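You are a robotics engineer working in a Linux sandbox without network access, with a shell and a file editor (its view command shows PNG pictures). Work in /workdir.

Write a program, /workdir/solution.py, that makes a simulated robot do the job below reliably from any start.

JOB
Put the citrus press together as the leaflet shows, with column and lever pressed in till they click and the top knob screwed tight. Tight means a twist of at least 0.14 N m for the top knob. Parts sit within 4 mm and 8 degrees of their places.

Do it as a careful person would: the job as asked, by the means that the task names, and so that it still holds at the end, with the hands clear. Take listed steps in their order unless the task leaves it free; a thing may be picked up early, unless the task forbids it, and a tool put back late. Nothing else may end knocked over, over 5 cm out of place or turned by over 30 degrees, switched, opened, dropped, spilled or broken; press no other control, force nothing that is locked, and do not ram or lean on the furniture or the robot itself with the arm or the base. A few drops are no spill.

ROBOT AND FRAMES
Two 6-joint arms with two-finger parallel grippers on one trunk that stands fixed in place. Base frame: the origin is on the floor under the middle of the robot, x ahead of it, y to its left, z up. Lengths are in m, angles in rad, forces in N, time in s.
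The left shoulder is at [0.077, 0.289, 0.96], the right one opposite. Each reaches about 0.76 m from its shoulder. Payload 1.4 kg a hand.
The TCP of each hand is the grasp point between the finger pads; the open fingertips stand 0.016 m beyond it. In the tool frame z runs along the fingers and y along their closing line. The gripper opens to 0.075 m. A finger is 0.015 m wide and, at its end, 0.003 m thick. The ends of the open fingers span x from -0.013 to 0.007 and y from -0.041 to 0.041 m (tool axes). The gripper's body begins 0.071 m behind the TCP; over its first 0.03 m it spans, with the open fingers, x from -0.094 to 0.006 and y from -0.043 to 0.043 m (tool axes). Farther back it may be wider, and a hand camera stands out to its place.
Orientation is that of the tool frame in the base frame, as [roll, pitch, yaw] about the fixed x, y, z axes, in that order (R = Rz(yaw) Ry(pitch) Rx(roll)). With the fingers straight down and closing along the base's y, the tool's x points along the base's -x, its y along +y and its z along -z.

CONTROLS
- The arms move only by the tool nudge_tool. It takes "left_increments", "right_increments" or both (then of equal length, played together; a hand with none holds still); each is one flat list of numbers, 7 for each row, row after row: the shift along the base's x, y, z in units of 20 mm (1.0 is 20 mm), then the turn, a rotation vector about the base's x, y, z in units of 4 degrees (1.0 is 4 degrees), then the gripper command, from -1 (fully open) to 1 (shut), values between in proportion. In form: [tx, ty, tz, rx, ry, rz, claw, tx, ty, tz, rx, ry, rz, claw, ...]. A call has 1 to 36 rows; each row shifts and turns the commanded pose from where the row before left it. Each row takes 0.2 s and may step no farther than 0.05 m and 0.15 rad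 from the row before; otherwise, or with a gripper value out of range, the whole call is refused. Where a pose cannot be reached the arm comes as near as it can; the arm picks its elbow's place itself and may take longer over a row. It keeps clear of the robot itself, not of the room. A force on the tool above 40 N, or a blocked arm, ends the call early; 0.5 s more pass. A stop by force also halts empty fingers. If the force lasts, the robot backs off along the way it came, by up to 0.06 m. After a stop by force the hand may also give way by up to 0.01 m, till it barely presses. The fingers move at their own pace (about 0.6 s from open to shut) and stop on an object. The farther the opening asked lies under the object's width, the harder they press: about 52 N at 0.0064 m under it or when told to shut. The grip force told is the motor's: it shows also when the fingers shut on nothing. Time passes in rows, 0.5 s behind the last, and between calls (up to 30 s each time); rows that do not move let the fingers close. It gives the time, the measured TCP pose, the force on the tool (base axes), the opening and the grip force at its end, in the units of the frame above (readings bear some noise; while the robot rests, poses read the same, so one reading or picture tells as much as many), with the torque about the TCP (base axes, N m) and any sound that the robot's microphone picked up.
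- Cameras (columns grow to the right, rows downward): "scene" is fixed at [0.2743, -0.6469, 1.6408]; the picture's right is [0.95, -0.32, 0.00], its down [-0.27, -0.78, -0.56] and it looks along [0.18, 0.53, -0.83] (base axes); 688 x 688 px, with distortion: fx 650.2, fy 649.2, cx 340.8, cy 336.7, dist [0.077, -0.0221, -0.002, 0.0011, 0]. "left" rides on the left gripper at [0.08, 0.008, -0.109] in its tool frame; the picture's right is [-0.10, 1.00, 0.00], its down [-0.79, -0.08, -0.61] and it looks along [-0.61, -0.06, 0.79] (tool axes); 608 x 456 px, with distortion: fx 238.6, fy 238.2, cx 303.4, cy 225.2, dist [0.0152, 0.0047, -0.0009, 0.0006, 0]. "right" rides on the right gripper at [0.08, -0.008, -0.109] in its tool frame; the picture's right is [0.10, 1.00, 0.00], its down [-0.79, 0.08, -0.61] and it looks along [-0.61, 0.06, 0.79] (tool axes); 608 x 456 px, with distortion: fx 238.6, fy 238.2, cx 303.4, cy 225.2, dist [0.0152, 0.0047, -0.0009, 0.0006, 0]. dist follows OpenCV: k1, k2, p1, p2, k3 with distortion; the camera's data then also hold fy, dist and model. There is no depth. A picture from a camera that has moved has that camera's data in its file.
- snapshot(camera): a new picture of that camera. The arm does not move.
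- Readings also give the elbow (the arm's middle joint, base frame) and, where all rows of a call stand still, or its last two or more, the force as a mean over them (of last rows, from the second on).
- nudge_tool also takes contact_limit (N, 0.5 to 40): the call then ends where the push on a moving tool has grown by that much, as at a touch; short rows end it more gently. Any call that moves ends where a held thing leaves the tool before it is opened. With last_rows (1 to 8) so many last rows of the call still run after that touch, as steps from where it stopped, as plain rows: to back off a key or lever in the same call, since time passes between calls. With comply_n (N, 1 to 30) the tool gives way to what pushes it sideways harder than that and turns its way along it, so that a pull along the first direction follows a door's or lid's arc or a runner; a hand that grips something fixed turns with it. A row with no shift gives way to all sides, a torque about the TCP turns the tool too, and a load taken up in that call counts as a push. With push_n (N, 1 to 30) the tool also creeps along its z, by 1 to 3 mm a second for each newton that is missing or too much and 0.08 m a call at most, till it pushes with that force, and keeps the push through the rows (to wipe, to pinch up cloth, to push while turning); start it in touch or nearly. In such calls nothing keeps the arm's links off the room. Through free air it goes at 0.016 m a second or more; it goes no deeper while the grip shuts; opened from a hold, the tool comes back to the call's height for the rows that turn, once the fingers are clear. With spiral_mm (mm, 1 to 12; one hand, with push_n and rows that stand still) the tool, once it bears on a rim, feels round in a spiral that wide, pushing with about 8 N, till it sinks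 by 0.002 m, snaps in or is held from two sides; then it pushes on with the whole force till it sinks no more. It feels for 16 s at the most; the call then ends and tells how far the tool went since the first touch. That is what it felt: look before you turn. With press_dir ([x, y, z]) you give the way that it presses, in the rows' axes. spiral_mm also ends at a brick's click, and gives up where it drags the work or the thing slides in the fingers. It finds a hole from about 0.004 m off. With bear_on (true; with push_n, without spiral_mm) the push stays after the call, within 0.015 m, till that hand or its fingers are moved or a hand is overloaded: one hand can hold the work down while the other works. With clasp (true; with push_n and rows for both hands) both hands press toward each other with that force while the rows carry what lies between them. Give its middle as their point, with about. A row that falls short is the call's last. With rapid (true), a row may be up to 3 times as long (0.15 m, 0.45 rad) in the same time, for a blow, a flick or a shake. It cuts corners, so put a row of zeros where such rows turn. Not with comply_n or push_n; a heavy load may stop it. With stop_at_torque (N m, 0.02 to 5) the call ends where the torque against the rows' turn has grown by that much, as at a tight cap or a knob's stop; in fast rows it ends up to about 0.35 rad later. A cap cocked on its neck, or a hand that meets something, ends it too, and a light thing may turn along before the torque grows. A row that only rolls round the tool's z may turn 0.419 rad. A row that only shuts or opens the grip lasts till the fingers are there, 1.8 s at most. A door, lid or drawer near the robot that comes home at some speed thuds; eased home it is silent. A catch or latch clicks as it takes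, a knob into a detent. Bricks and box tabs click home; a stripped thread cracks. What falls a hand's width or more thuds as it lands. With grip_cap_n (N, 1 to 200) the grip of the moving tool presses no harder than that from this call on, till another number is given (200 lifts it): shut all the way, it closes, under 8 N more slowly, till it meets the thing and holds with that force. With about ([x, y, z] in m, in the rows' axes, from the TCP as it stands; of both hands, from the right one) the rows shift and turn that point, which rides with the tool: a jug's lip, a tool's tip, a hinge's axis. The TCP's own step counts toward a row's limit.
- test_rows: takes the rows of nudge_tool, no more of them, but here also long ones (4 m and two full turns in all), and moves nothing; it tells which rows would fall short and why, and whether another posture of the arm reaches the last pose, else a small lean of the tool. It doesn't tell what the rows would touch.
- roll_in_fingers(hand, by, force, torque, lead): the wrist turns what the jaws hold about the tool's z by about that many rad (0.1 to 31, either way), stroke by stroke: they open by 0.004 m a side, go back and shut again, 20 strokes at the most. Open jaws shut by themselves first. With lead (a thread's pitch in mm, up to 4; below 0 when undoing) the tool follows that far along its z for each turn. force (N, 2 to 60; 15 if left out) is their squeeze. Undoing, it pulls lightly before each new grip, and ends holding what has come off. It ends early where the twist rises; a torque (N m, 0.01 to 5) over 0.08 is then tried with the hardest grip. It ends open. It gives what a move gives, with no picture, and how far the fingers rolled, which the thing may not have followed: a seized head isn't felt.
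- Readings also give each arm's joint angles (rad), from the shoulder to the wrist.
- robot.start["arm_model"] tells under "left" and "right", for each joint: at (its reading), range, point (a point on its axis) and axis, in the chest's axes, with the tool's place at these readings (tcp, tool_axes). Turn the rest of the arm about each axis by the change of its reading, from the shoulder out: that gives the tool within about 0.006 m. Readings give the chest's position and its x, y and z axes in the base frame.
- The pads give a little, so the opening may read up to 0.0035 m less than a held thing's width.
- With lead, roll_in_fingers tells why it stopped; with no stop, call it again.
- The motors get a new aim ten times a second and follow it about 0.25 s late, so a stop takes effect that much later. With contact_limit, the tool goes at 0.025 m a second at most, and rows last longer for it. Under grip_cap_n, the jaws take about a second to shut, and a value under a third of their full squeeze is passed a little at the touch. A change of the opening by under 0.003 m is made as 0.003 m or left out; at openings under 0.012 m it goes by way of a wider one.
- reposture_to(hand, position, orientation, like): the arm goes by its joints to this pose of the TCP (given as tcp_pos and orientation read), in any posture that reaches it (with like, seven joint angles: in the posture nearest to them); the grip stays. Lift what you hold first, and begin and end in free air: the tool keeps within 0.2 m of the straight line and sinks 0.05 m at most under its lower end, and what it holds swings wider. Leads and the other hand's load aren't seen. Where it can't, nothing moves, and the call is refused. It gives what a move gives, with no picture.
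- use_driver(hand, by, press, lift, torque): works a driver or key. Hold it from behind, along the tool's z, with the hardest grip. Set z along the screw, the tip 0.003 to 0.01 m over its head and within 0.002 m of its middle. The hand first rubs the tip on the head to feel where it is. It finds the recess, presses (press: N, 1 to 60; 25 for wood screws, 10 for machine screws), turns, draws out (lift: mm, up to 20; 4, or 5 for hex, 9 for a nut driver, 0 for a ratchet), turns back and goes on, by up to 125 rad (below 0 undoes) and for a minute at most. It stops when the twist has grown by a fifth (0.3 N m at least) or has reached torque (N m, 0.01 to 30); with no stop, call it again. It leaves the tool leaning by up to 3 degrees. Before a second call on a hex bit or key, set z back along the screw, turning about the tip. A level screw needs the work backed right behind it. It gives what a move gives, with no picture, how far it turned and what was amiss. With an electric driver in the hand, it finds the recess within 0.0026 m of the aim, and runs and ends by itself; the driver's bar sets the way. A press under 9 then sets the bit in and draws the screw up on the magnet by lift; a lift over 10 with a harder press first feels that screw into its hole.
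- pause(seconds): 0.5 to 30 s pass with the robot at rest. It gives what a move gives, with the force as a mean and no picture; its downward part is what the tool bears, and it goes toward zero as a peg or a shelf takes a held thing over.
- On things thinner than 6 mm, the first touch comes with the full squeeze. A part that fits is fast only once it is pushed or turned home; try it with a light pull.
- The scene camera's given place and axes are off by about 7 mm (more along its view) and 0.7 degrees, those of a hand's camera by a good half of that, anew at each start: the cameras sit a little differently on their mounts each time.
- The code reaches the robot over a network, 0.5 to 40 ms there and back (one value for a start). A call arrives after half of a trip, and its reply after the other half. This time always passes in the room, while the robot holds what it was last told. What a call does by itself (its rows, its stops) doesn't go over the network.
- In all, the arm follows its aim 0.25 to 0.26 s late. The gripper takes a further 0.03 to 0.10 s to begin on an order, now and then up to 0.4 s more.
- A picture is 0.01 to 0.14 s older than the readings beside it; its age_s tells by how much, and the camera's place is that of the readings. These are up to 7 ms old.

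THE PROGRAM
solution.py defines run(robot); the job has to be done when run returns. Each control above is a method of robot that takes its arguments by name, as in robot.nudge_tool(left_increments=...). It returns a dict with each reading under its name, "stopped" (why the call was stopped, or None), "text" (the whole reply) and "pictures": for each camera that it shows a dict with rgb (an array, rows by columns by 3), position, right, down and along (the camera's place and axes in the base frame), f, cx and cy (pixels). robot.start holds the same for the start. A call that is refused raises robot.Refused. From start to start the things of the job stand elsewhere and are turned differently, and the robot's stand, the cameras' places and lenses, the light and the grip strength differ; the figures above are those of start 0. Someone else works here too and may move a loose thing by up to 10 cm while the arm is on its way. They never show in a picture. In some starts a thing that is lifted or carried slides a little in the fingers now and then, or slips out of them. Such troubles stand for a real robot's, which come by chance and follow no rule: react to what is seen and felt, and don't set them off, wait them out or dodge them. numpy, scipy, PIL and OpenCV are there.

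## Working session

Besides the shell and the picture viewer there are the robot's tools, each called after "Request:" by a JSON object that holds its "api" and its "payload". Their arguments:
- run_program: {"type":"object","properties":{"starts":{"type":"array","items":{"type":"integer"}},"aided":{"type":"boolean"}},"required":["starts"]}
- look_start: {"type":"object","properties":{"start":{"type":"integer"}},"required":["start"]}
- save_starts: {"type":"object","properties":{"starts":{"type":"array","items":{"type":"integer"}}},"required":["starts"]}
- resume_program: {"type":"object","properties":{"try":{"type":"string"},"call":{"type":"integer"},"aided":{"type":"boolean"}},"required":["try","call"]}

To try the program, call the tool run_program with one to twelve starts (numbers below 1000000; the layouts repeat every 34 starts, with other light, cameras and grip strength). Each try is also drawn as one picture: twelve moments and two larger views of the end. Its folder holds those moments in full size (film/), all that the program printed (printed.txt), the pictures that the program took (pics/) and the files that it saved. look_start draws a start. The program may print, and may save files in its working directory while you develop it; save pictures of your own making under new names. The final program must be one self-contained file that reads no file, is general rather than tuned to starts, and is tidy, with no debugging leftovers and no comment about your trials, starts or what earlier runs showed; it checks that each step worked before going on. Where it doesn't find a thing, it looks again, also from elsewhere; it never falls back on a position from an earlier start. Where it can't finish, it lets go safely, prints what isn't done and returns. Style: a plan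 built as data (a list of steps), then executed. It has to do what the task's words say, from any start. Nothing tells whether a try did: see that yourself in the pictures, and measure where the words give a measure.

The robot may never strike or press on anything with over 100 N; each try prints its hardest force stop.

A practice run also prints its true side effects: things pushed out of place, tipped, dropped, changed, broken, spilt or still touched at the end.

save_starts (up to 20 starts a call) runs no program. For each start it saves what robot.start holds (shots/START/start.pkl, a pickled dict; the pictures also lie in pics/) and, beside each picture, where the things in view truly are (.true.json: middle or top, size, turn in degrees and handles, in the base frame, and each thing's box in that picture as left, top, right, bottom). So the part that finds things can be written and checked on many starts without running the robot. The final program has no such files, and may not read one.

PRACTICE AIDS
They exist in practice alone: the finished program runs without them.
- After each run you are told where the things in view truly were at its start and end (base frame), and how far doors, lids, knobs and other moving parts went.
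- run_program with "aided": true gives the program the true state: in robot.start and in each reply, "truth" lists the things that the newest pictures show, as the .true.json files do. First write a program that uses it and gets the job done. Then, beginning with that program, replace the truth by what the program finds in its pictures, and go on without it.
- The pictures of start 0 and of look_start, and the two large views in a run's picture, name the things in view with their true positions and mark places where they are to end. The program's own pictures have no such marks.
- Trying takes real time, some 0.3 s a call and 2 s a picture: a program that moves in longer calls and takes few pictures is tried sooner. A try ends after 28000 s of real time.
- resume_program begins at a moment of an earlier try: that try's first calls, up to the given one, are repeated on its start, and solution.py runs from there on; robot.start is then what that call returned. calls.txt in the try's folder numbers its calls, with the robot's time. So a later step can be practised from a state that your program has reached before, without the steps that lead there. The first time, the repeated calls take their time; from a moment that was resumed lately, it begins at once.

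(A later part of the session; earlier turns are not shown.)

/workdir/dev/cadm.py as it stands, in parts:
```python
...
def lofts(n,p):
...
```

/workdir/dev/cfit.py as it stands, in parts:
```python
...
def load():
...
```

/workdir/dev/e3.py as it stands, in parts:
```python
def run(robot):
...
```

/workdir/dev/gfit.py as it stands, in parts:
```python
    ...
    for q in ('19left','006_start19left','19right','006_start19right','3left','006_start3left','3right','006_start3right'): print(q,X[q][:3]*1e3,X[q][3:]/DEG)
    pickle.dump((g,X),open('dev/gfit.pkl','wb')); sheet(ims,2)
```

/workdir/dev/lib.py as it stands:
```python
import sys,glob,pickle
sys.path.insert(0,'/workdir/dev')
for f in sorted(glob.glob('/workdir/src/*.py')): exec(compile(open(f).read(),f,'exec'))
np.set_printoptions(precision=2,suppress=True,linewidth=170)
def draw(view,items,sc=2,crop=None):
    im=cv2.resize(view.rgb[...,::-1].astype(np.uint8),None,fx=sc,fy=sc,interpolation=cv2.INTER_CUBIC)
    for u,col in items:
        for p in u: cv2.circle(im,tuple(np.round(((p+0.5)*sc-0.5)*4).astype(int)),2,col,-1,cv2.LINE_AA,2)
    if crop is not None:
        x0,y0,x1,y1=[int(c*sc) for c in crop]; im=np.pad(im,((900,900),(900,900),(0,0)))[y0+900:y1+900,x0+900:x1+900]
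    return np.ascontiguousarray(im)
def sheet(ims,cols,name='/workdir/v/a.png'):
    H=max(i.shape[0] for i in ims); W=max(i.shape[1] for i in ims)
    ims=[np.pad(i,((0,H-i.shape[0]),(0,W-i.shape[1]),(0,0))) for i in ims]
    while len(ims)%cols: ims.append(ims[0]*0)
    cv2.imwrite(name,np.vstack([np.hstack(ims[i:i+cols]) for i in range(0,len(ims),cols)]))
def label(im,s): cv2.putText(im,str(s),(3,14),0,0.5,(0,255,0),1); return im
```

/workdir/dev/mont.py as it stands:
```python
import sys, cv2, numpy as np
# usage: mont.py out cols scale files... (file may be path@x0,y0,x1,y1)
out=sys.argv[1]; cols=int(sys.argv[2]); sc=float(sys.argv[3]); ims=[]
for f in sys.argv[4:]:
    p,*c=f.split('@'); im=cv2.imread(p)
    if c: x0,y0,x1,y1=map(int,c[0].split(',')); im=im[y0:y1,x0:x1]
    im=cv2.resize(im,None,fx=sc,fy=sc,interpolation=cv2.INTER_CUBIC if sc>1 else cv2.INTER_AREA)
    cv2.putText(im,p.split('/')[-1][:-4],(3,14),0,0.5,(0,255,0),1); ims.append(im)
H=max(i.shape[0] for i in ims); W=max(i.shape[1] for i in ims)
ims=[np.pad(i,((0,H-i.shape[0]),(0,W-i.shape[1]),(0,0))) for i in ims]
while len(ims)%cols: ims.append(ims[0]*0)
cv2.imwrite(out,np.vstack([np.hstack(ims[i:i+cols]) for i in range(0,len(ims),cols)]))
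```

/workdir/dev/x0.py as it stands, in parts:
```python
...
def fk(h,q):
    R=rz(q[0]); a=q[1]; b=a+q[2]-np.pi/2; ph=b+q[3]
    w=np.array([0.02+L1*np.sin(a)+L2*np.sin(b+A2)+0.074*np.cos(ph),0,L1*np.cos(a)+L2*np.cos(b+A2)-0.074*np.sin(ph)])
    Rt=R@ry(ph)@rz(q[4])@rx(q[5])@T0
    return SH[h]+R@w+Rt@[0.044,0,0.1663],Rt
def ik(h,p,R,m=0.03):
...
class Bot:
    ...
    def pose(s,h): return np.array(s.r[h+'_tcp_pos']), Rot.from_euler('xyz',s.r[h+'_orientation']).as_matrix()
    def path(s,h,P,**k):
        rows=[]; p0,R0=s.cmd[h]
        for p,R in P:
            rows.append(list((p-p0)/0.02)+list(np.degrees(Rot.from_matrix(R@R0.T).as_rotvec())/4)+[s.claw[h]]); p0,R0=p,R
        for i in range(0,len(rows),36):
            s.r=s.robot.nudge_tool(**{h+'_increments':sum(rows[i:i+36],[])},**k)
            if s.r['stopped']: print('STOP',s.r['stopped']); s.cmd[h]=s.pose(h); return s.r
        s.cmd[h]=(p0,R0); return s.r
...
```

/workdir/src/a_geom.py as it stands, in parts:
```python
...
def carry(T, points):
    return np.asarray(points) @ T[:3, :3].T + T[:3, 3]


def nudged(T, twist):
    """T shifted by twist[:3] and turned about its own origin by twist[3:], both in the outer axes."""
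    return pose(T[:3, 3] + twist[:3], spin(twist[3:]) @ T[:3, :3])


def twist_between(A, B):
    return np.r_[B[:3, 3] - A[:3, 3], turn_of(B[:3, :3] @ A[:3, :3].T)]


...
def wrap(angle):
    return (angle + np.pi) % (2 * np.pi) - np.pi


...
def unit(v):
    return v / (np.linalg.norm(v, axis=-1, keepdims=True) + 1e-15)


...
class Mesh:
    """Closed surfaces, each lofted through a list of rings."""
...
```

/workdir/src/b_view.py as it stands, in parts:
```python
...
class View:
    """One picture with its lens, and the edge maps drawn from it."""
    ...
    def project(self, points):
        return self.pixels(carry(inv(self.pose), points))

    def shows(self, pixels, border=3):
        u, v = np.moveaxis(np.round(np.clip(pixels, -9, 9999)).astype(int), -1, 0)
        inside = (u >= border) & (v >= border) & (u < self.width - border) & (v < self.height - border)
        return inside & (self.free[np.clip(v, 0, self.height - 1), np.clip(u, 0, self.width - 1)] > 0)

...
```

```bash
cd /workdir; python dev/mont.py v/a.png 4 0.7 runs/008_start7/pics/1*.png; cat > dev/fr.py <<'E'
import sys,pickle; sys.path.insert(0,'dev')
from x0 import *
np.set_printoptions(precision=1,suppress=True,linewidth=200)
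L=pickle.load(open('runs/008_start7/fr.pkl','rb')); q0=None
for i,(tag,q,r) in enumerate(L):
    j=np.array(r['right_joint angles'])[[0,1,3,4,5,6]]; qm=ik('right',np.array(r['right_tcp_pos']),Rot.from_euler('xyz',r['right_orientation']).as_matrix(),m=-0.1)
    if i%3==0 or i%69>54: print(tag,round((q-L[max(i-1,0)][1])[0]*1e3),(q-qm)*1e3,(fk('right',q)[0]-r['right_tcp_pos'])*1e3,r['right_wrist_force'],r['right_moment'])
E
python dev/fr.py
```

```text
A 0 [ -1.8  17.8 -14.2  -2.1  -2.2  -2.3] [ 3.9 -1.1 -2.5] [-0.7, -0.2, 0.4] [0.01, 0.03, 0.0]
A 4 [ 4.3 12.1 -8.9  1.8  4.7 -1.1] [ 1.6  2.2 -1.9] [-5.6, 0.1, -1.9] [-0.04, -0.05, -0.03]
A 4 [-1.7  5.6  0.  -0.2  8.2  1.8] [-0.3  0.8 -1.7] [1.0, -0.6, 0.8] [0.01, 0.01, 0.03]
A 4 [ 1.3  8.2  0.1  2.9  8.3 -1.4] [-1.3  1.7 -2.4] [0.6, -0.1, -1.0] [-0.01, -0.04, -0.01]
A -4 [-0.2 -1.5 -3.7  1.3 -4.9 -2.9] [ 0.9 -1.   1.2] [0.8, 0.1, 0.3] [0.02, 0.06, -0.01]
A -4 [ 3.  -7.1 -0.7 -7.5 -7.  -5.5] [ 2.4 -0.3  2.2] [-4.3, 2.1, -1.7] [0.02, -0.04, -0.02]
A -4 [ 1.8 -4.7 -1.  -0.4 -7.3 -0.7] [ 0.6 -0.6  1.8] [5.4, 0.4, 0.9] [0.0, 0.08, -0.04]
A -4 [-1.  -2.5 -0.8 -4.2 -5.3 -8.6] [ 1.3 -1.6  1.1] [3.6, 0.4, -0.9] [0.03, 0.02, -0.03]
A -4 [-4.5 -4.2 -2.6 -3.9 -4.5 -5.6] [ 1.7 -2.7  2.3] [-0.1, 0.6, -1.0] [0.02, 0.0, 0.02]
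A -4 [-3.6 -4.6 -2.9  2.3 -1.9 -2. ] [ 0.2 -1.8  2.4] [-3.8, -0.4, -1.7] [0.04, -0.07, 0.04]
A -4 [-0.8 -6.9 -7.4 -0.  -6.  -7.7] [ 2.  -1.7  4.8] [-0.4, 0.5, -1.0] [0.01, 0.0, -0.06]
A 2 [ 1.  -0.9  0.2  2.9  2.1  2.3] [-0.7  0.9  0.1] [1.7, 0.1, 0.1] [-0.04, -0.01, 0.04]
A 2 [ 1.  -1.4  6.  -2.7  6.6  5.2] [-0.9  1.7 -1.2] [-2.1, -1.2, -0.2] [-0.02, -0.01, -0.01]
A 2 [ 1.   1.6  3.9 -0.5  3.5  3.9] [-1.   1.1 -1.7] [-2.7, -0.9, -0.5] [-0.04, -0.03, 0.02]
A 2 [ 1.9 -0.6  3.2 -2.7  5.2  2.6] [-0.2  1.7 -0.6] [4.5, 0.3, 1.5] [-0.08, 0.09, 0.06]
A 2 [ 2.   4.2 -0.7  2.7  4.   4.9] [-0.6  1.6 -1.3] [1.3, -0.2, 0.9] [0.01, 0.01, 0.0]
A 2 [ 1.8  8.1 -3.9  6.4  5.3  3.1] [-0.8  1.7 -1.8] [-1.2, 0.2, -0.5] [-0.01, -0.01, 0.02]
A 2 [ 4.2  5.8 -3.7  4.3  3.3  4.6] [-0.2  2.3 -1.1] [-1.5, 0.0, 0.7] [-0.06, -0.01, 0.03]
A 2 [ 3.3  8.1 -1.4  3.   4.7  0.9] [-0.7  2.  -2.3] [-0.5, -0.7, -0.7] [0.0, -0.02, 0.04]
A 2 [ 2.7  4.7 -1.2  5.2  6.7  4.2] [-1.2  2.2 -1.2] [1.3, -0.2, 0.8] [-0.03, -0.01, 0.02]
A -20 [ 1.5 -7.9 -9.5 -1.9 -2.3 -5.1] [ 3.4 -0.1  5.2] [-3.5, 1.2, -1.5] [0.03, -0.02, -0.03]
A -20 [  7.4  -9.7   7.9 -12.9  -9.2   2.6] [1.3 1.4 1.8] [-2.5, 0.8, -2.2] [0.0, -0.04, -0.09]
A -20 [ 2.9 -5.2 -2.5 -7.1 -5.3 -5.2] [ 2.4 -0.1  3.2] [-3.3, -0.2, -1.9] [0.03, -0.05, -0.04]
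A 40 [11.4  8.7 -0.2  2.7  3.1  8.3] [-0.8  5.1 -3. ] [-2.5, 0.1, -0.5] [-0.09, -0.05, -0.01]
A 40 [ 5.8 11.1 -6.4  7.9  5.1  4.2] [-0.8  3.  -1.8] [2.3, 0.2, 0.4] [-0.01, 0.05, -0.03]
A -50 [-3.3 -0.8 -6.9 -6.3  0.2 -5.7] [ 3.4 -1.5  2.2] [4.1, -0.6, -0.8] [0.1, 0.01, -0.05]
A 50 [ 4.8 18.5 -4.6 -4.5  2.6  8.2] [ 1.3  2.5 -4.9] [5.7, -0.3, -0.5] [-0.02, 0.05, -0.01]
A -100 [ -1.7  -4.7   8.8 -16.   -6.1  -1.6] [ 1.5 -1.8 -0.1] [-5.9, 1.7, -3.7] [0.01, -0.12, -0.04]
A 100 [1.1 4.9 6.4 2.7 2.3 1.6] [-2.9  0.8 -2.8] [1.5, 0.3, 0.8] [-0.02, 0.05, 0.04]
A -100 [-4.3 -5.6  1.1 -2.5 -2.4 -4.1] [ 0.1 -2.2  1.9] [0.7, -0.2, -0.6] [0.04, 0.02, 0.03]
A 100 [ 4.6  2.2 15.6 -5.8  1.2  2.1] [-3.5  1.8 -4.2] [0.6, 0.2, 1.7] [-0.07, -0.09, -0.05]
B 344 [  2.4   1.9  17.1 -24.1  -1.6   0.3] [ 0.8  1.5 -4.2] [-1.9, -0.8, -0.6] [-0.03, 0.0, 0.03]
B 4 [  2.1   4.7  13.1 -11.6   3.5  -1.4] [-0.6  1.5 -6.2] [3.2, 1.4, 1.7] [-0.07, 0.08, 0.02]
B 4 [ 2.   6.   7.9 -4.3  2.   1.1] [-0.9  1.2 -5.8] [-0.1, -0.5, 0.9] [-0.05, 0.03, 0.01]
B 4 [ 2.9  8.  -0.9  2.9 -2.8  3. ] [-0.6  1.1 -4.2] [2.0, 1.5, 0.7] [-0.02, -0.03, -0.05]
B 4 [ 1.3 11.1 -1.1  2.1  1.2  5.2] [-0.4  1.  -5.7] [3.0, 1.6, 1.4] [-0.07, 0.03, 0.01]
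B -4 [-0.1  3.8 -9.9  1.  -4.6 -2.4] [ 2.1 -0.1  1.8] [1.5, 0.8, 0.0] [0.0, 0.04, -0.05]
B -4 [ -2.8  -3.8   2.  -12.6  -3.9  -5.9] [ 2.4 -1.6  3.1] [6.4, 3.5, 1.1] [0.05, 0.08, -0.02]
B -4 [-1.5 -8.4  0.2 -8.6 -6.7 -1.5] [ 1.7 -1.4  5.8] [-3.9, -1.7, -1.0] [0.05, -0.05, -0.01]
B -4 [-3.3 -7.2 -5.2 -6.1 -3.5 -6.9] [ 2.2 -2.   7. ] [0.2, -0.2, -0.8] [0.04, -0.02, 0.03]
B -4 [-1.3 -7.2 -0.5 -6.4 -4.8 -4.6] [ 0.9 -1.4  5.3] [-0.6, 0.0, -1.5] [0.0, -0.02, -0.01]
B -4 [-1.6 -6.2  0.8 -7.6 -4.1 -3.9] [ 0.8 -1.5  4.5] [8.3, 3.9, 2.0] [0.03, 0.05, -0.1]
B -4 [-0.2 -5.4 -1.1 -9.5 -9.5 -2.7] [ 1.  -1.3  5.4] [0.2, 0.2, -1.3] [0.02, -0.02, -0.06]
B 2 [ 3.7 -2.8  0.9  1.  -5.1  2. ] [-1.   1.2  1.2] [2.3, -0.2, 0.5] [0.02, -0.03, -0.03]
B 2 [ 5.2  1.3  4.8 -5.4  2.   0.1] [-0.4  3.3 -1.9] [-1.3, -1.3, -1.7] [-0.05, 0.01, 0.0]
B 2 [ 1.9  6.4 -4.5  5.1  2.9  1.7] [ 0.1  1.7 -2.5] [0.7, 1.2, 1.0] [-0.03, -0.01, -0.04]
B 2 [ 5.1  7.   1.5 -1.9  3.4  0.9] [-0.2  3.6 -4.2] [-1.9, -1.1, -2.3] [0.05, -0.09, -0.09]
B 2 [ 2.5 10.3 -5.5  3.5  1.4 -0.3] [ 0.5  1.9 -3.9] [3.3, 0.0, 3.8] [0.03, 0.09, -0.04]
B 2 [ 2.6 11.1 -6.3  2.2  2.3 -0.5] [ 0.8  2.3 -3.8] [-0.4, -0.6, 0.2] [0.02, 0.0, -0.01]
B 2 [ 6.4  7.  -5.1 -0.6 -0.  -1. ] [ 0.3  3.9 -1.6] [-7.9, -3.5, -2.7] [-0.06, -0.09, -0.03]
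B 2 [ 4.   6.6 -1.2  2.9  1.4  0. ] [-0.7  2.4 -3.6] [-0.3, 0.0, 1.1] [-0.04, 0.03, 0.01]
B -20 [-10.5  -8.7  -4.4  -6.5  -2.4  -6.6] [ 2.9 -5.9  7.6] [-7.1, -3.6, -3.0] [0.13, -0.08, -0.01]
B -20 [ -3.5  -1.8 -13.8   8.7  -0.4  -4.1] [ 1.  -2.   5.3] [6.9, 1.7, 1.7] [0.09, 0.1, 0.05]
B -20 [ -6.9   0.7 -13.3  -2.    0.8  -6.7] [ 2.7 -3.3  5.6] [-5.6, -3.2, -2.3] [0.0, 0.0, 0.11]
B 40 [-0.   6.8 -0.   6.2  1.8  1.9] [-0.6  0.1 -4.7] [6.5, 1.8, 2.0] [-0.09, 0.06, 0.0]
B 40 [ 5.8  3.  10.9 -4.5  0.8  3.1] [-2.4  2.7 -5.2] [-1.8, -0.4, 1.1] [-0.05, -0.07, -0.03]
B -50 [  8.4 -25.5  22.2 -11.7 -15.4  -2.6] [-4.2  0.9  7.2] [-0.4, 0.3, -1.5] [0.02, -0.02, -0.04]
B 50 [-0.4 13.5 -2.8  5.6  7.2 -4.1] [-0.6  0.6 -7. ] [0.3, 0.7, 2.2] [-0.05, 0.01, 0.06]
B -100 [ -1.3   4.  -12.3   3.9  -3.3  -0.4] [ 1.5 -0.9  2.5] [6.5, 3.2, 2.4] [0.04, 0.07, -0.02]
B 100 [ -0.1  -3.2  14.7 -11.    5.3  -4.4] [-1.2  0.2 -2.7] [-3.0, -2.9, -0.2] [-0.01, 0.02, 0.04]
B -100 [ 0.5 -5.5 -7.1 -2.7 -9.2 -6. ] [ 0.5 -1.3  6.8] [-3.9, -0.4, -2.6] [0.08, -0.08, -0.04]
B 100 [ -2.    9.  -15.7  15.2   8.3  -1. ] [ 0.5  0.5 -1. ] [0.7, -0.1, 2.2] [-0.09, 0.04, -0.01]
```

View /workdir/v/a.png

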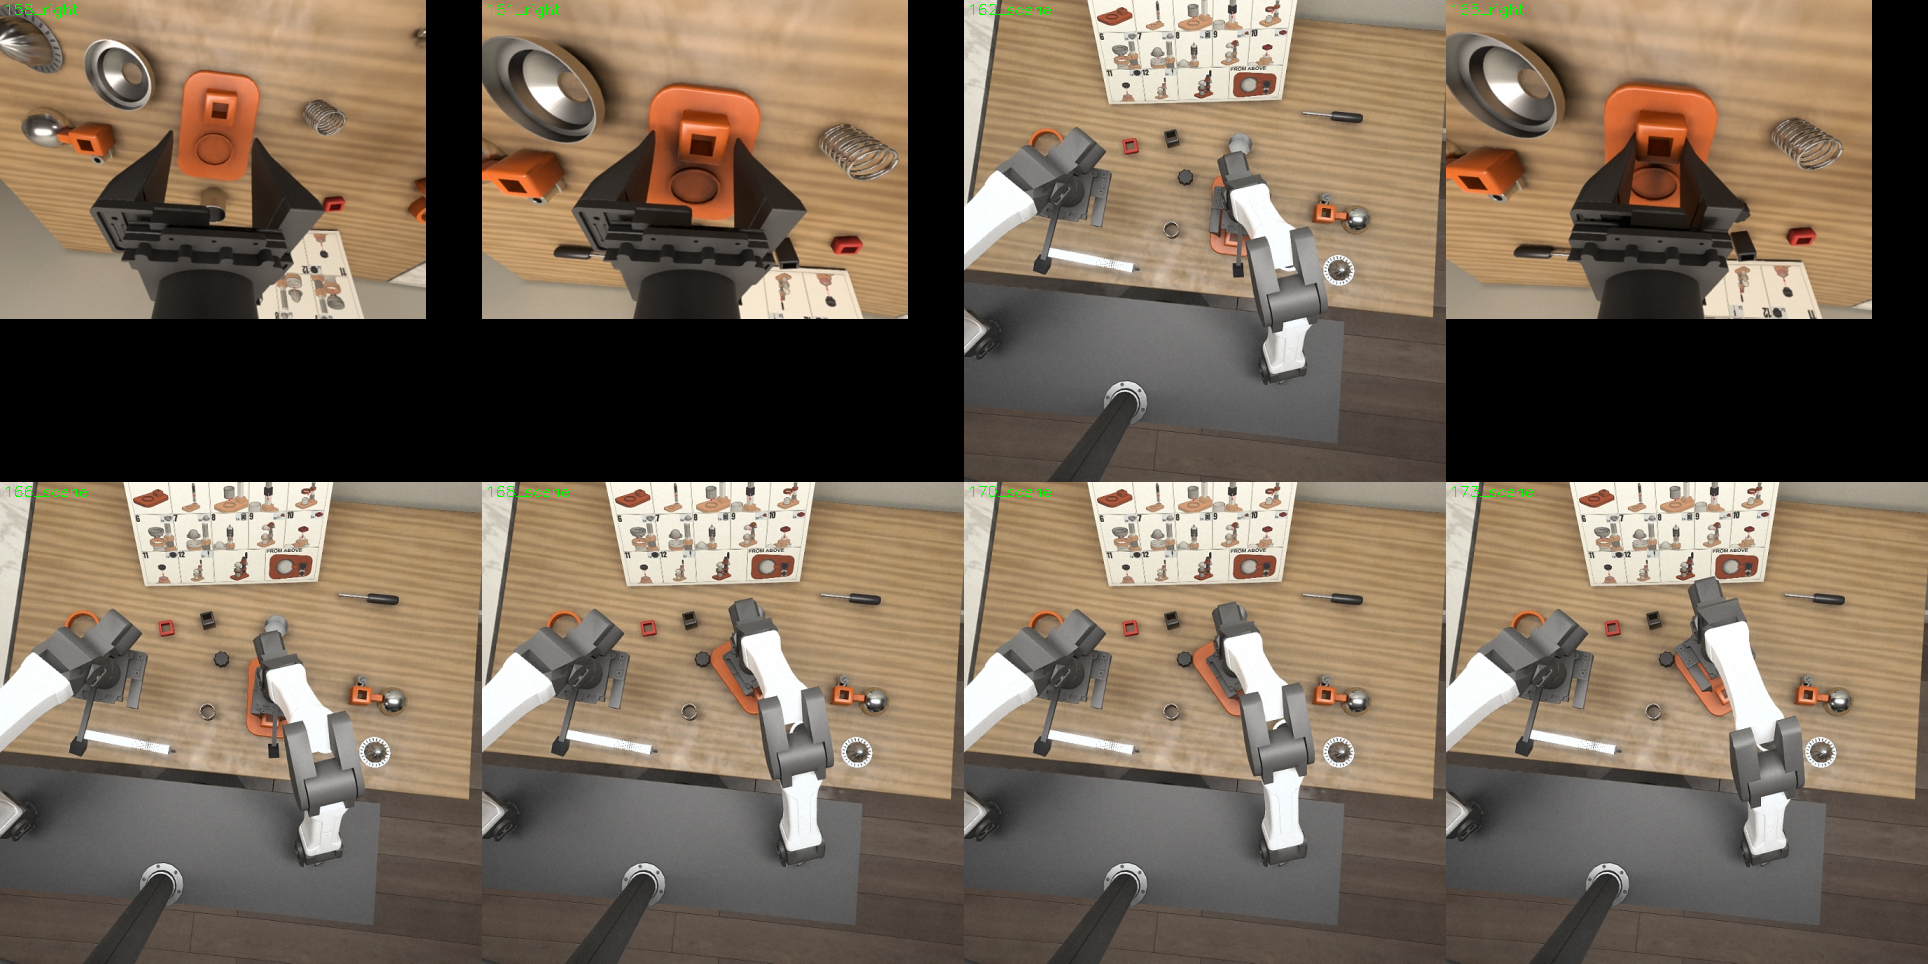

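```bash
cd /workdir
cat > dev/t4.py <<'E'
from cfit import *
V=load(); P,off,F=pickle.load(open('dev/cfit.pkl','rb')); ims=[]
for n,k in (('spring',4),('knob',2),('strainer',2),('head',4),('column',2),('lever',2)):
    C=[]
    for v in V:
        v.pose=nudged(v.read,F[v.run,v.i][0])@v.mount
        if n not in v.parts: continue
        c=carry(v.parts[n],Mesh(*cadm.lofts(n,P[n])).centre[None]) if n not in('column','head') else carry(v.parts[n],[[0,0,0.19 if n=='column' else 0.02]]); u=v.project(c); d=carry(inv(v.pose),c)[0,2]
        if v.shows(u,30)[0] and d>0: C.append((d,v,u[0]))
    C.sort(key=lambda x:x[0])
    for d,v,u in C[:k]:
        w=238*(0.075 if n=='lever' else 0.045)/d; sc=200/w
        im=cv2.warpAffine(v.rgb[...,::-1].copy(),np.array([[sc,0,200-sc*u[0]],[0,sc,200-sc*u[1]]]),(400,400),flags=cv2.INTER_CUBIC); ims.append(label(im[::-1,::-1].copy(),f'{v.run[9:]} {v.i} {d:.3f}'))
sheet(ims,4)
E
python dev/t4.py
```

```text
(no output)
```

View /workdir/v/a.png

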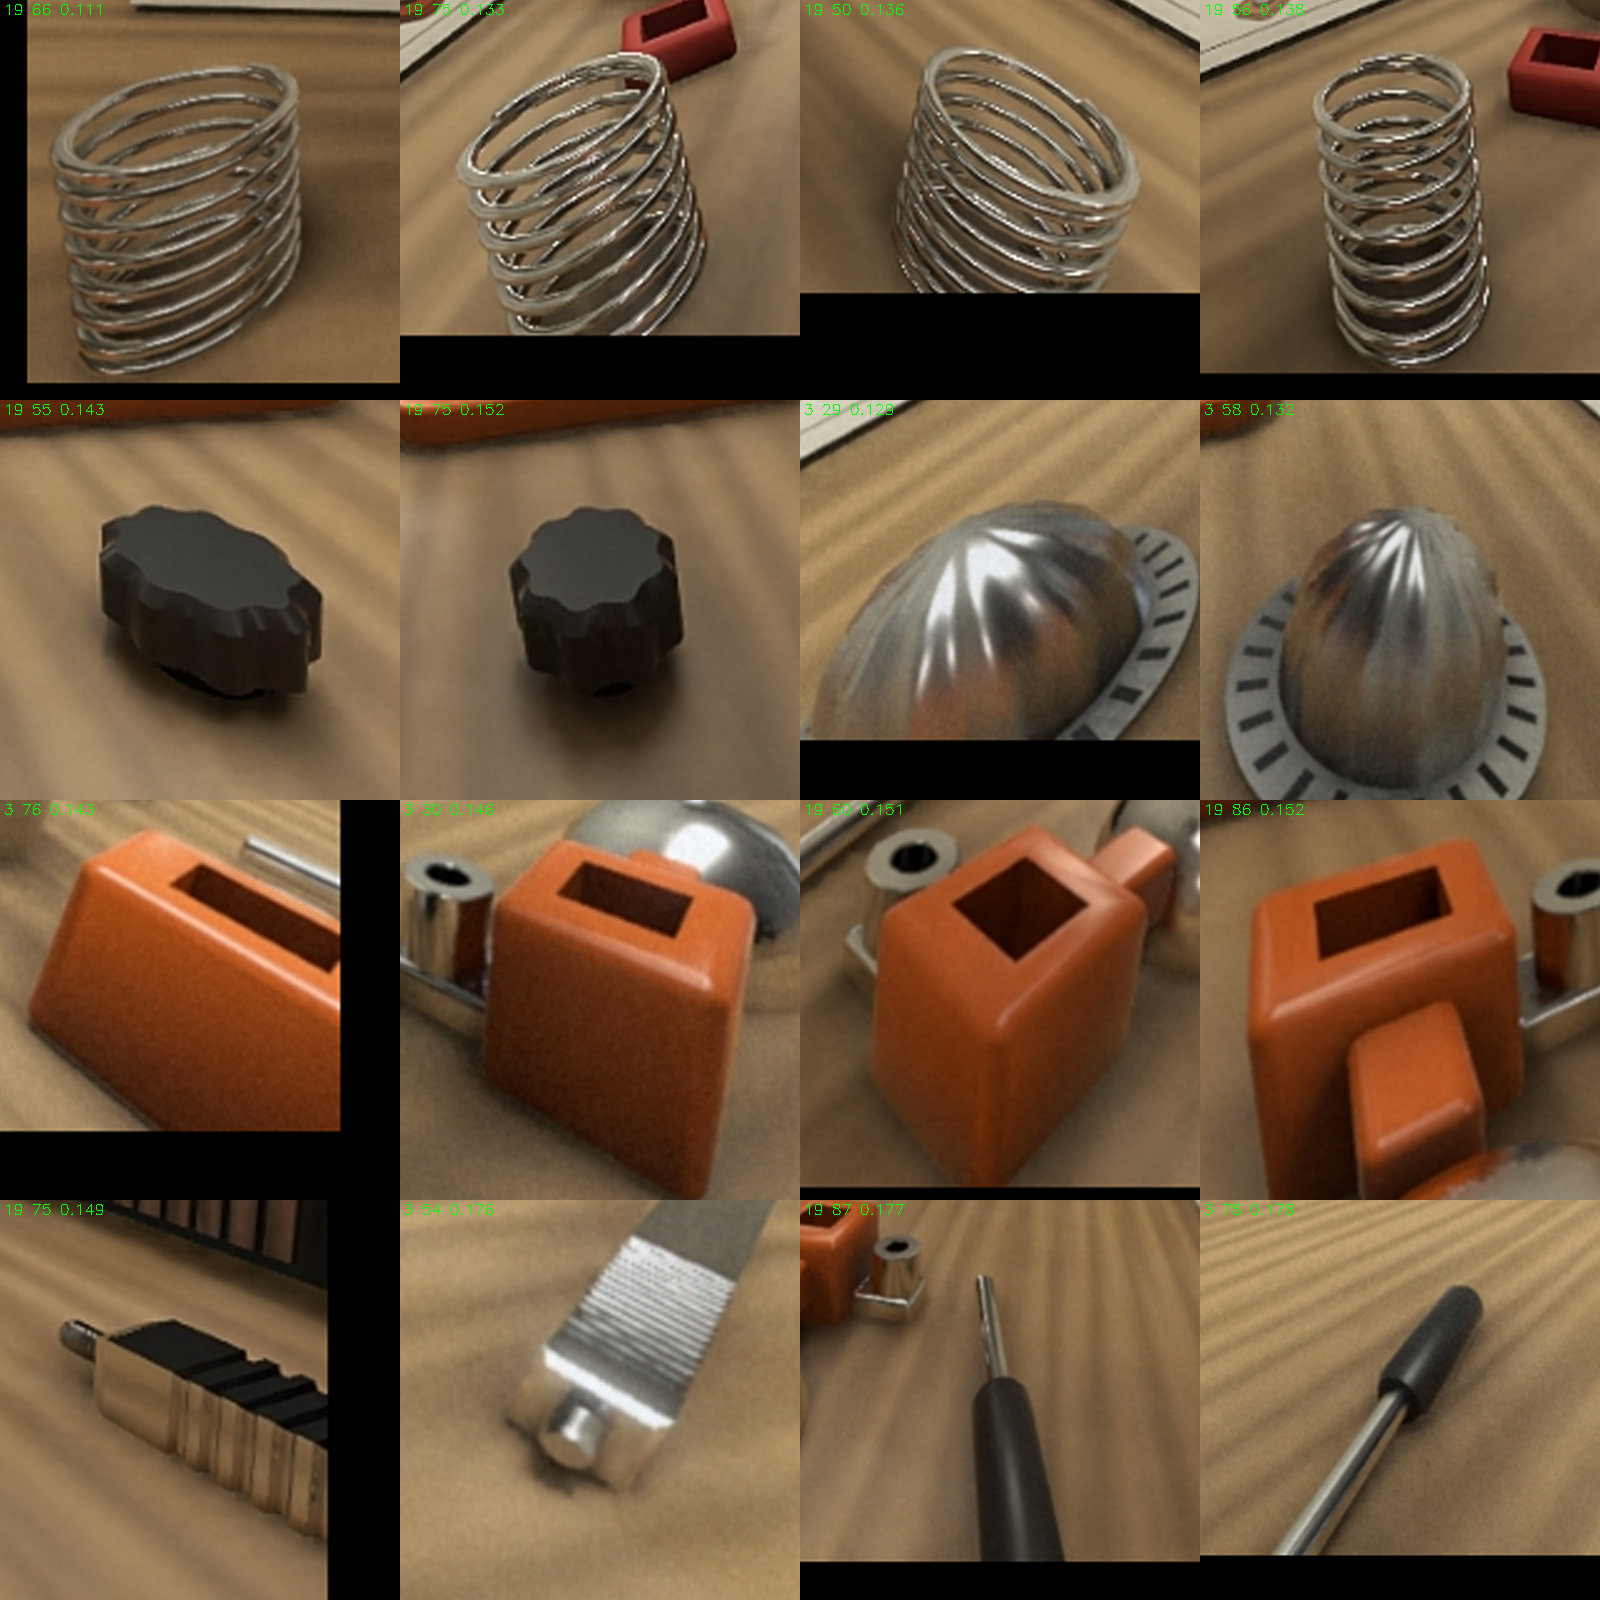

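```bash
cd /workdir; cat > src/d_arm.py <<'E'


# ---------------------------------------------------------------- the arms' geometry

SHOULDER = {"left": np.array([0.06, 0.3, 0.96]), "right": np.array([0.06, -0.3, 0.96])}
UPPER_ARM, FOREARM, FOREARM_BEND, WRIST = 0.264, np.hypot(0.245, 0.06), np.arctan2(0.245, 0.06), 0.074
FLANGE = np.array([0.044, 0.0, 0.1663])
JOINT_LOW = np.array([-2.0, -1.2, 0.035, -1.536, -1.536, -2.059])
JOINT_HIGH = np.array([2.0, 2.059, 3.054, 1.536, 1.536, 2.059])
LENS = np.array([0.08, 0.0, -0.109])
FULL_OPEN = 0.075


def turning(axis, angle):
    c, s = np.cos(angle), np.sin(angle)
    out = np.zeros(np.shape(angle) + (3, 3))
    i, j = (axis + 1) % 3, (axis + 2) % 3
    out[..., axis, axis], out[..., i, i], out[..., j, j], out[..., j, i], out[..., i, j] = 1, c, c, s, -s
    return out


def skeleton(hand, q):
    """For joint angles of any batch shape: the places of shoulder, elbow and wrist joints, two link axes and the tool."""
    q = np.moveaxis(np.asarray(q, float), -1, 0)
    swing = turning(2, q[0])
    fore = q[1] + q[2] - np.pi / 2
    pitched = swing @ turning(1, fore + q[3])

    def leaning(angle):
        return swing[..., 0] * np.sin(angle)[..., None] + UP * np.cos(angle)[..., None]

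    shoulder = SHOULDER[hand] + 0.02 * swing[..., 0]
    elbow = shoulder + UPPER_ARM * leaning(q[1])
    wrist = elbow + FOREARM * leaning(fore + FOREARM_BEND)
    knuckle = wrist + WRIST * pitched[..., 0]
    tool = np.zeros(q.shape[1:] + (4, 4))
    tool[..., :3, :3] = pitched @ turning(2, q[4]) @ turning(0, q[5]) @ turning(1, np.pi / 2)
    tool[..., :3, 3], tool[..., 3, 3] = knuckle + tool[..., :3, :3] @ FLANGE, 1
    return shoulder, elbow, wrist, knuckle, leaning(fore), pitched[..., 2], tool


def forward(hand, q):
    return skeleton(hand, q)[-1]


def backward(hand, tool):
    """The joint angles for tool poses of any batch shape; NaN where the arm is too short."""
    axes = tool[..., :3, :3]
    x, y, z = np.moveaxis(tool[..., :3, 3] - axes @ FLANGE - SHOULDER[hand], -1, 0)
    swing = np.arctan2(y, x)
    local = turning(2, -swing) @ axes
    yaw = np.arcsin(np.clip(local[..., 1, 2], -1, 1))
    pitch = np.arctan2(-local[..., 2, 2], local[..., 0, 2])
    roll = np.arctan2(local[..., 1, 0], local[..., 1, 1])
    out, up = np.hypot(x, y) - 0.02 - WRIST * np.cos(pitch), z + WRIST * np.sin(pitch)
    cosine = (out * out + up * up - UPPER_ARM ** 2 - FOREARM ** 2) / (2 * UPPER_ARM * FOREARM)
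    bend = np.arccos(np.where(abs(cosine) <= 1, cosine, np.nan))
    lift = np.arctan2(out, up) - np.arctan2(FOREARM * np.sin(bend), UPPER_ARM + FOREARM * np.cos(bend))
    elbow = bend - FOREARM_BEND + np.pi / 2
    return np.stack([swing, lift, elbow, wrap(pitch - lift - elbow + np.pi / 2), yaw, roll], -1)


def leeway(q):
    """How far the tightest joint is from its stop; negative where the pose can't be taken."""
    return np.nan_to_num(np.minimum(q - JOINT_LOW, JOINT_HIGH - q).min(-1), nan=-1.0)


def jacobian(hand, q):
    tools = forward(hand, q + np.vstack([np.zeros(6), np.eye(6) * 1e-5]))
    return np.array([twist_between(tools[0], T) for T in tools[1:]]).T / 1e-5


def aimed(azimuth, tilt):
    """Tool axes with the fingers down, leaning out by the tilt toward the azimuth; the camera is on the near side."""
    return turning(2, azimuth) @ turning(1, -np.asarray(tilt)) * [-1, 1, -1]


def placed(tool, points):
    """Points given in the tool frame, for tool poses of any batch shape."""
    return points @ np.swapaxes(tool[..., :3, :3], -1, -2) + tool[..., None, :3, 3]


def link_balls(hand, q):
    """Balls that cover the links from the shoulder to the gripper's motor: centres and radii."""
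    shoulder, elbow, wrist, knuckle, fore, yaw_axis, tool = skeleton(hand, q)
    crook = elbow + 0.055 * fore
    balls = [(shoulder + (elbow - shoulder) * u, 0.045) for u in np.linspace(0, 1, 7)]
    balls += [(crook + (wrist - crook) * u, 0.04) for u in np.linspace(0, 1, 7)]
    balls += [(knuckle + yaw_axis * d, 0.039) for d in (0.0, 0.035, 0.07)] + [((wrist + knuckle) / 2 + yaw_axis * 0.035, 0.042)]
    balls += [(knuckle + tool[..., :3, 2] * d, 0.037) for d in (0.025, 0.05)]
    return np.stack([c for c, _ in balls], -2), np.array([r for _, r in balls])


def holding_torques(hand, q, load):
    """What gravity asks of the joints, with a load in kg at the fingers."""
    shoulder, elbow, wrist, knuckle, _, yaw_axis, tool = skeleton(hand, q)
    pitch_axis = turning(2, q[..., 0])[..., 1]
    masses = [(1.3, (shoulder + elbow) / 2), (1.0, (elbow + wrist) / 2), (0.5, (wrist + knuckle) / 2),
              (0.9, knuckle + 0.056 * tool[..., :3, 2]), (load, tool[..., :3, 3])]
    torques = [sum(m * (np.cross(at - joint, -9.81 * UP) * axis).sum(-1) for m, at in masses[i:]) for i, (joint, axis)
               in enumerate([(shoulder, pitch_axis), (elbow, pitch_axis), (wrist, pitch_axis), (knuckle, yaw_axis)])]
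    return np.stack([0 * torques[0], *torques, 0 * torques[0]], -1)


def nominal_mount(hand):
    side = 1 if hand == "left" else -1
    along = unit(np.array([-0.6093, -0.0598 * side, 0.7907]))
    down = unit(np.cross(along, (-0.0976 * side, 0.9952, 0)))
    return pose(LENS + (0, 0.008 * side, 0), np.c_[np.cross(down, along), down, along])
E
cat > dev/t5.py <<'E'
from lib import *
import x0
q=np.random.default_rng(0).uniform(JOINT_LOW,JOINT_HIGH,(2000,6))*0.9; q[:,1]=abs(q[:,1]);q[:,2]*=.7
T=forward('left',q); print(abs(T[0]-pose(*x0.fk('left',q[0]))).max(), np.nanmedian(abs(backward('left',T)-q),0),np.mean(abs(backward('left',T)-q).max(1)<1e-6))
ims=[]
for s in (0,19,7,3,5,11):
    st=pickle.load(open(f'shots/{s}/start.pkl','rb')); v=View('scene',st['pictures']['scene']); im=v.rgb[...,::-1].astype(np.uint8).copy()
    for h in HANDS:
        q=np.array(st[h+'_joint angles'])[[0,1,3,4,5,6]]; c,r=link_balls(h,q); T=forward(h,q)
        c=np.vstack([c,carry(T,[LENS,[0,0,0]])]); r=np.r_[r,0.015,0.003]
        for p,rr in zip(c,r):
            u=v.project(p[None])[0]; cv2.circle(im,tuple(u.astype(int)),int(rr*v.focal[0]/carry(inv(v.pose),p)[2]),(0,255,0),1)
    for z in (0.9,0.85):
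        u=v.project(np.array([(x,y,z) for x,y in [(0.13,y) for y in np.linspace(-.45,.45,10)]+[(-0.13,y) for y in np.linspace(.45,-.45,10)]])); cv2.polylines(im,[u.astype(np.int32)],True,(0,0,255),1)
    ims.append(im)
sheet(ims,3)
E
python dev/t5.py
```

```text
5.551115123125783e-17 [0. 0. 0. 0. 0. 0.] 0.8795
```

View /workdir/v/a.png

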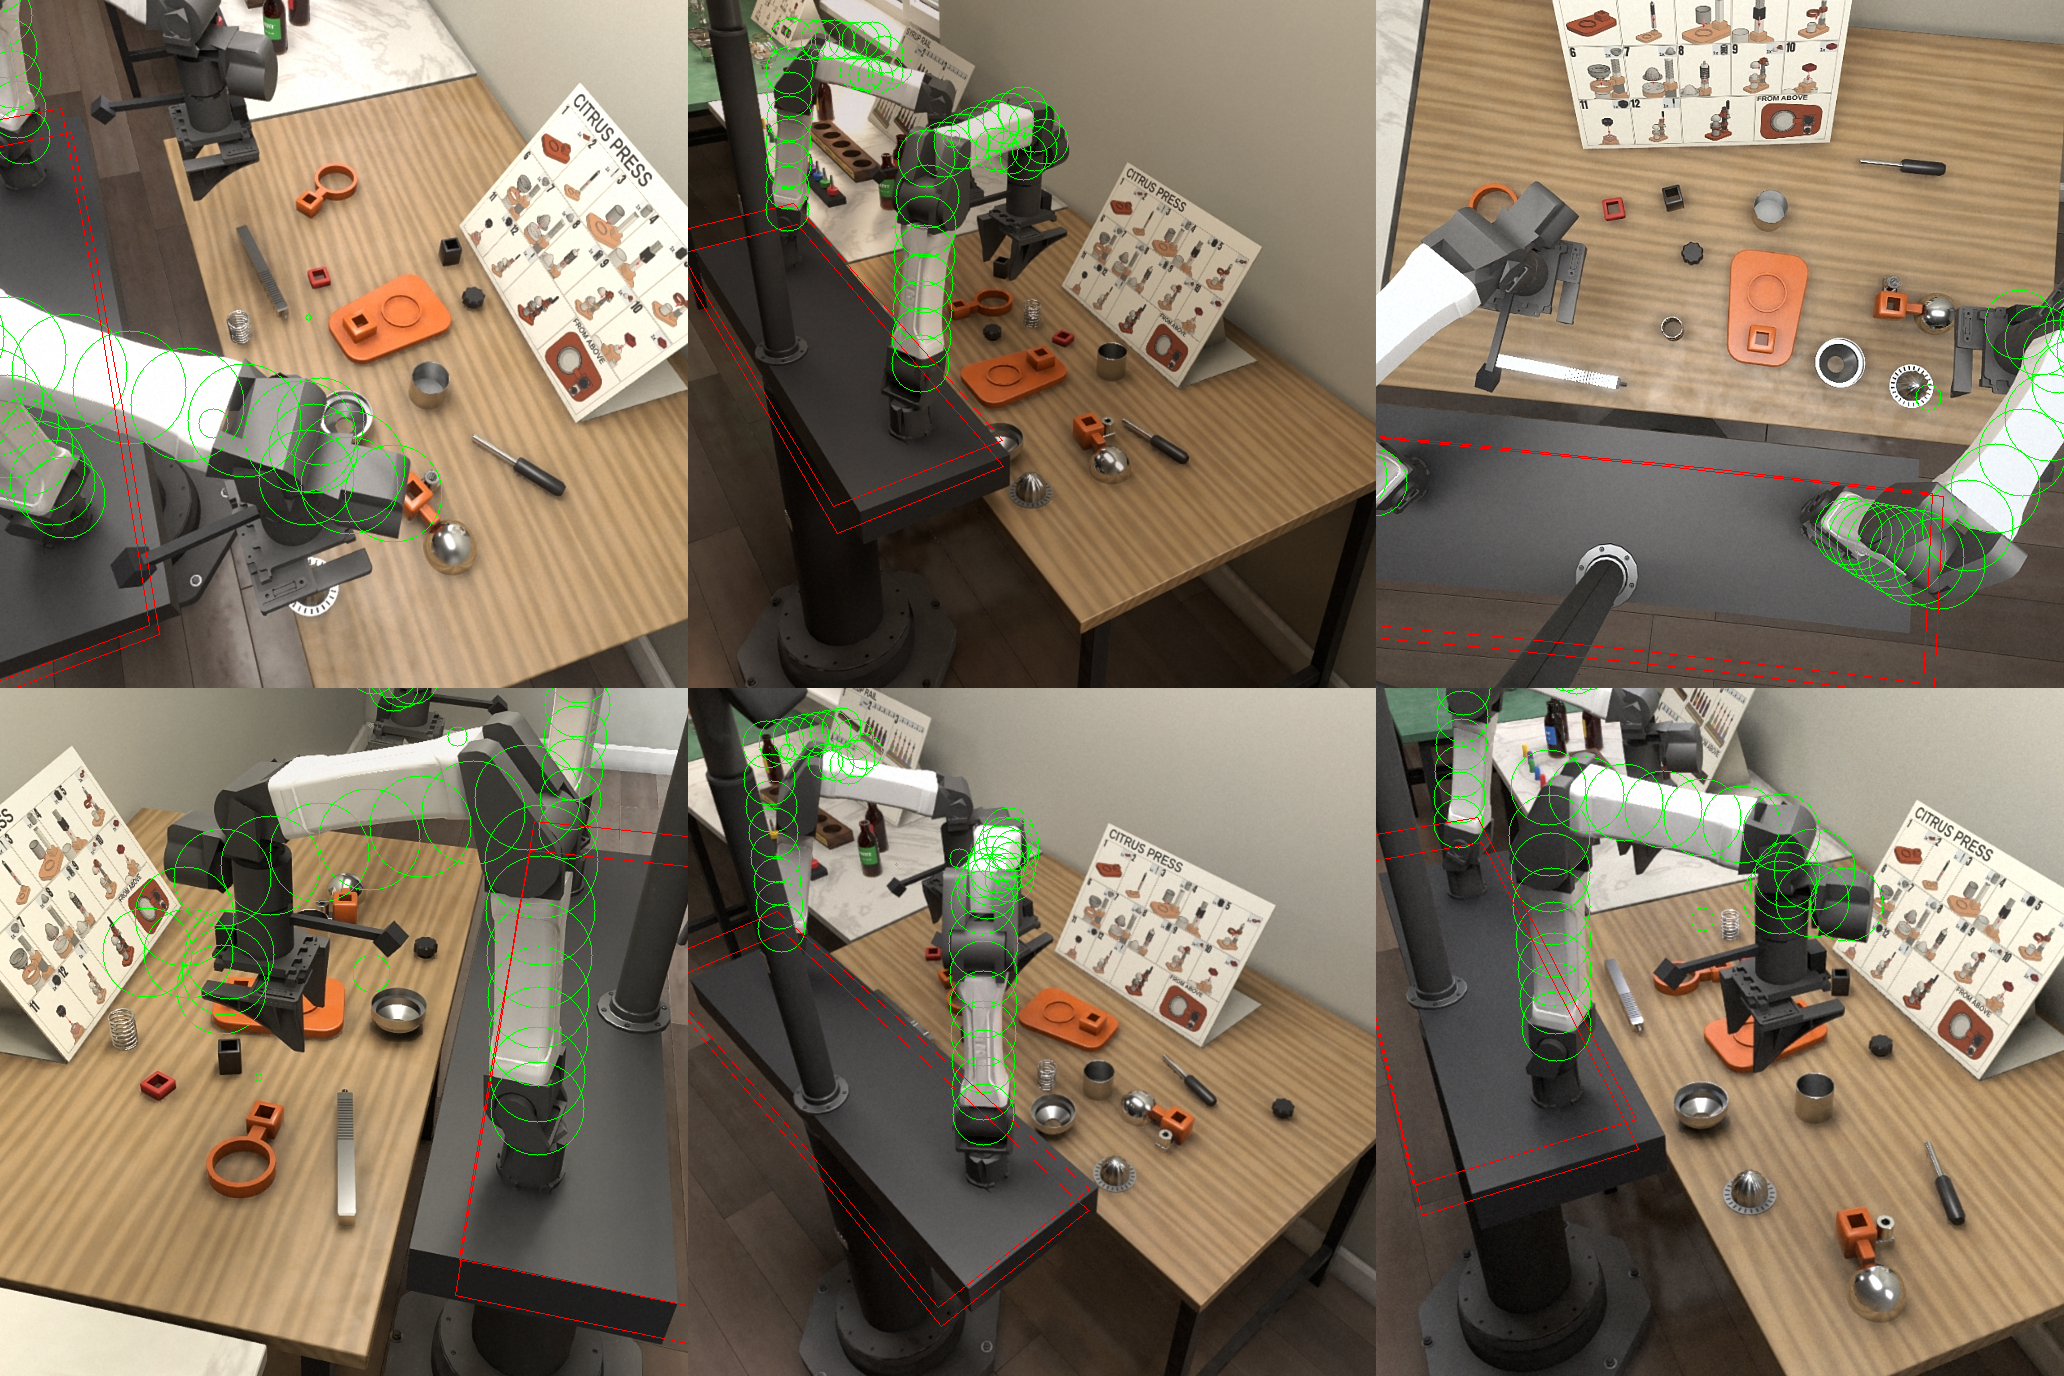

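```bash
cd /workdir; python - <<'E'
import re
s=open('dev/t5.py').read()
s=s.replace("q=np.array(st[h+'_joint angles'])[[0,1,3,4,5,6]];","q=backward(h,pose(st[h+'_tcp_pos'],Rotation.from_euler('xyz',st[h+'_orientation']).as_matrix()));print(q,st[h+'_joint angles']) if s==0 else 0;")
s=s.replace("(0.9,0.85)","(0.893,0.843)").replace("(0.13,y)","(0.17,y)").replace("-.45,.45","-.44,.44").replace(".45,-.45",".44,-.44").replace("(-0.13,y)","(-0.11,y)").replace("(0,19,7,3,5,11)","(0,7,3,11)").replace("sheet(ims,3)","sheet(ims,2)")
open('dev/t5.py','w').write(s)
E
python dev/t5.py
```

```text
5.551115123125783e-17 [0. 0. 0. 0. 0. 0.] 0.8795
[-0.55  0.29  1.55  1.29 -0.01 -0.55] [0.555, 0.293, 0.0, 1.555, 1.29, 1.564, 0.552]
[-0.53  0.08  1.73  1.32 -0.02 -0.53] [-0.532, 0.079, 0.0, 1.733, 1.321, 1.59, -0.529]
```

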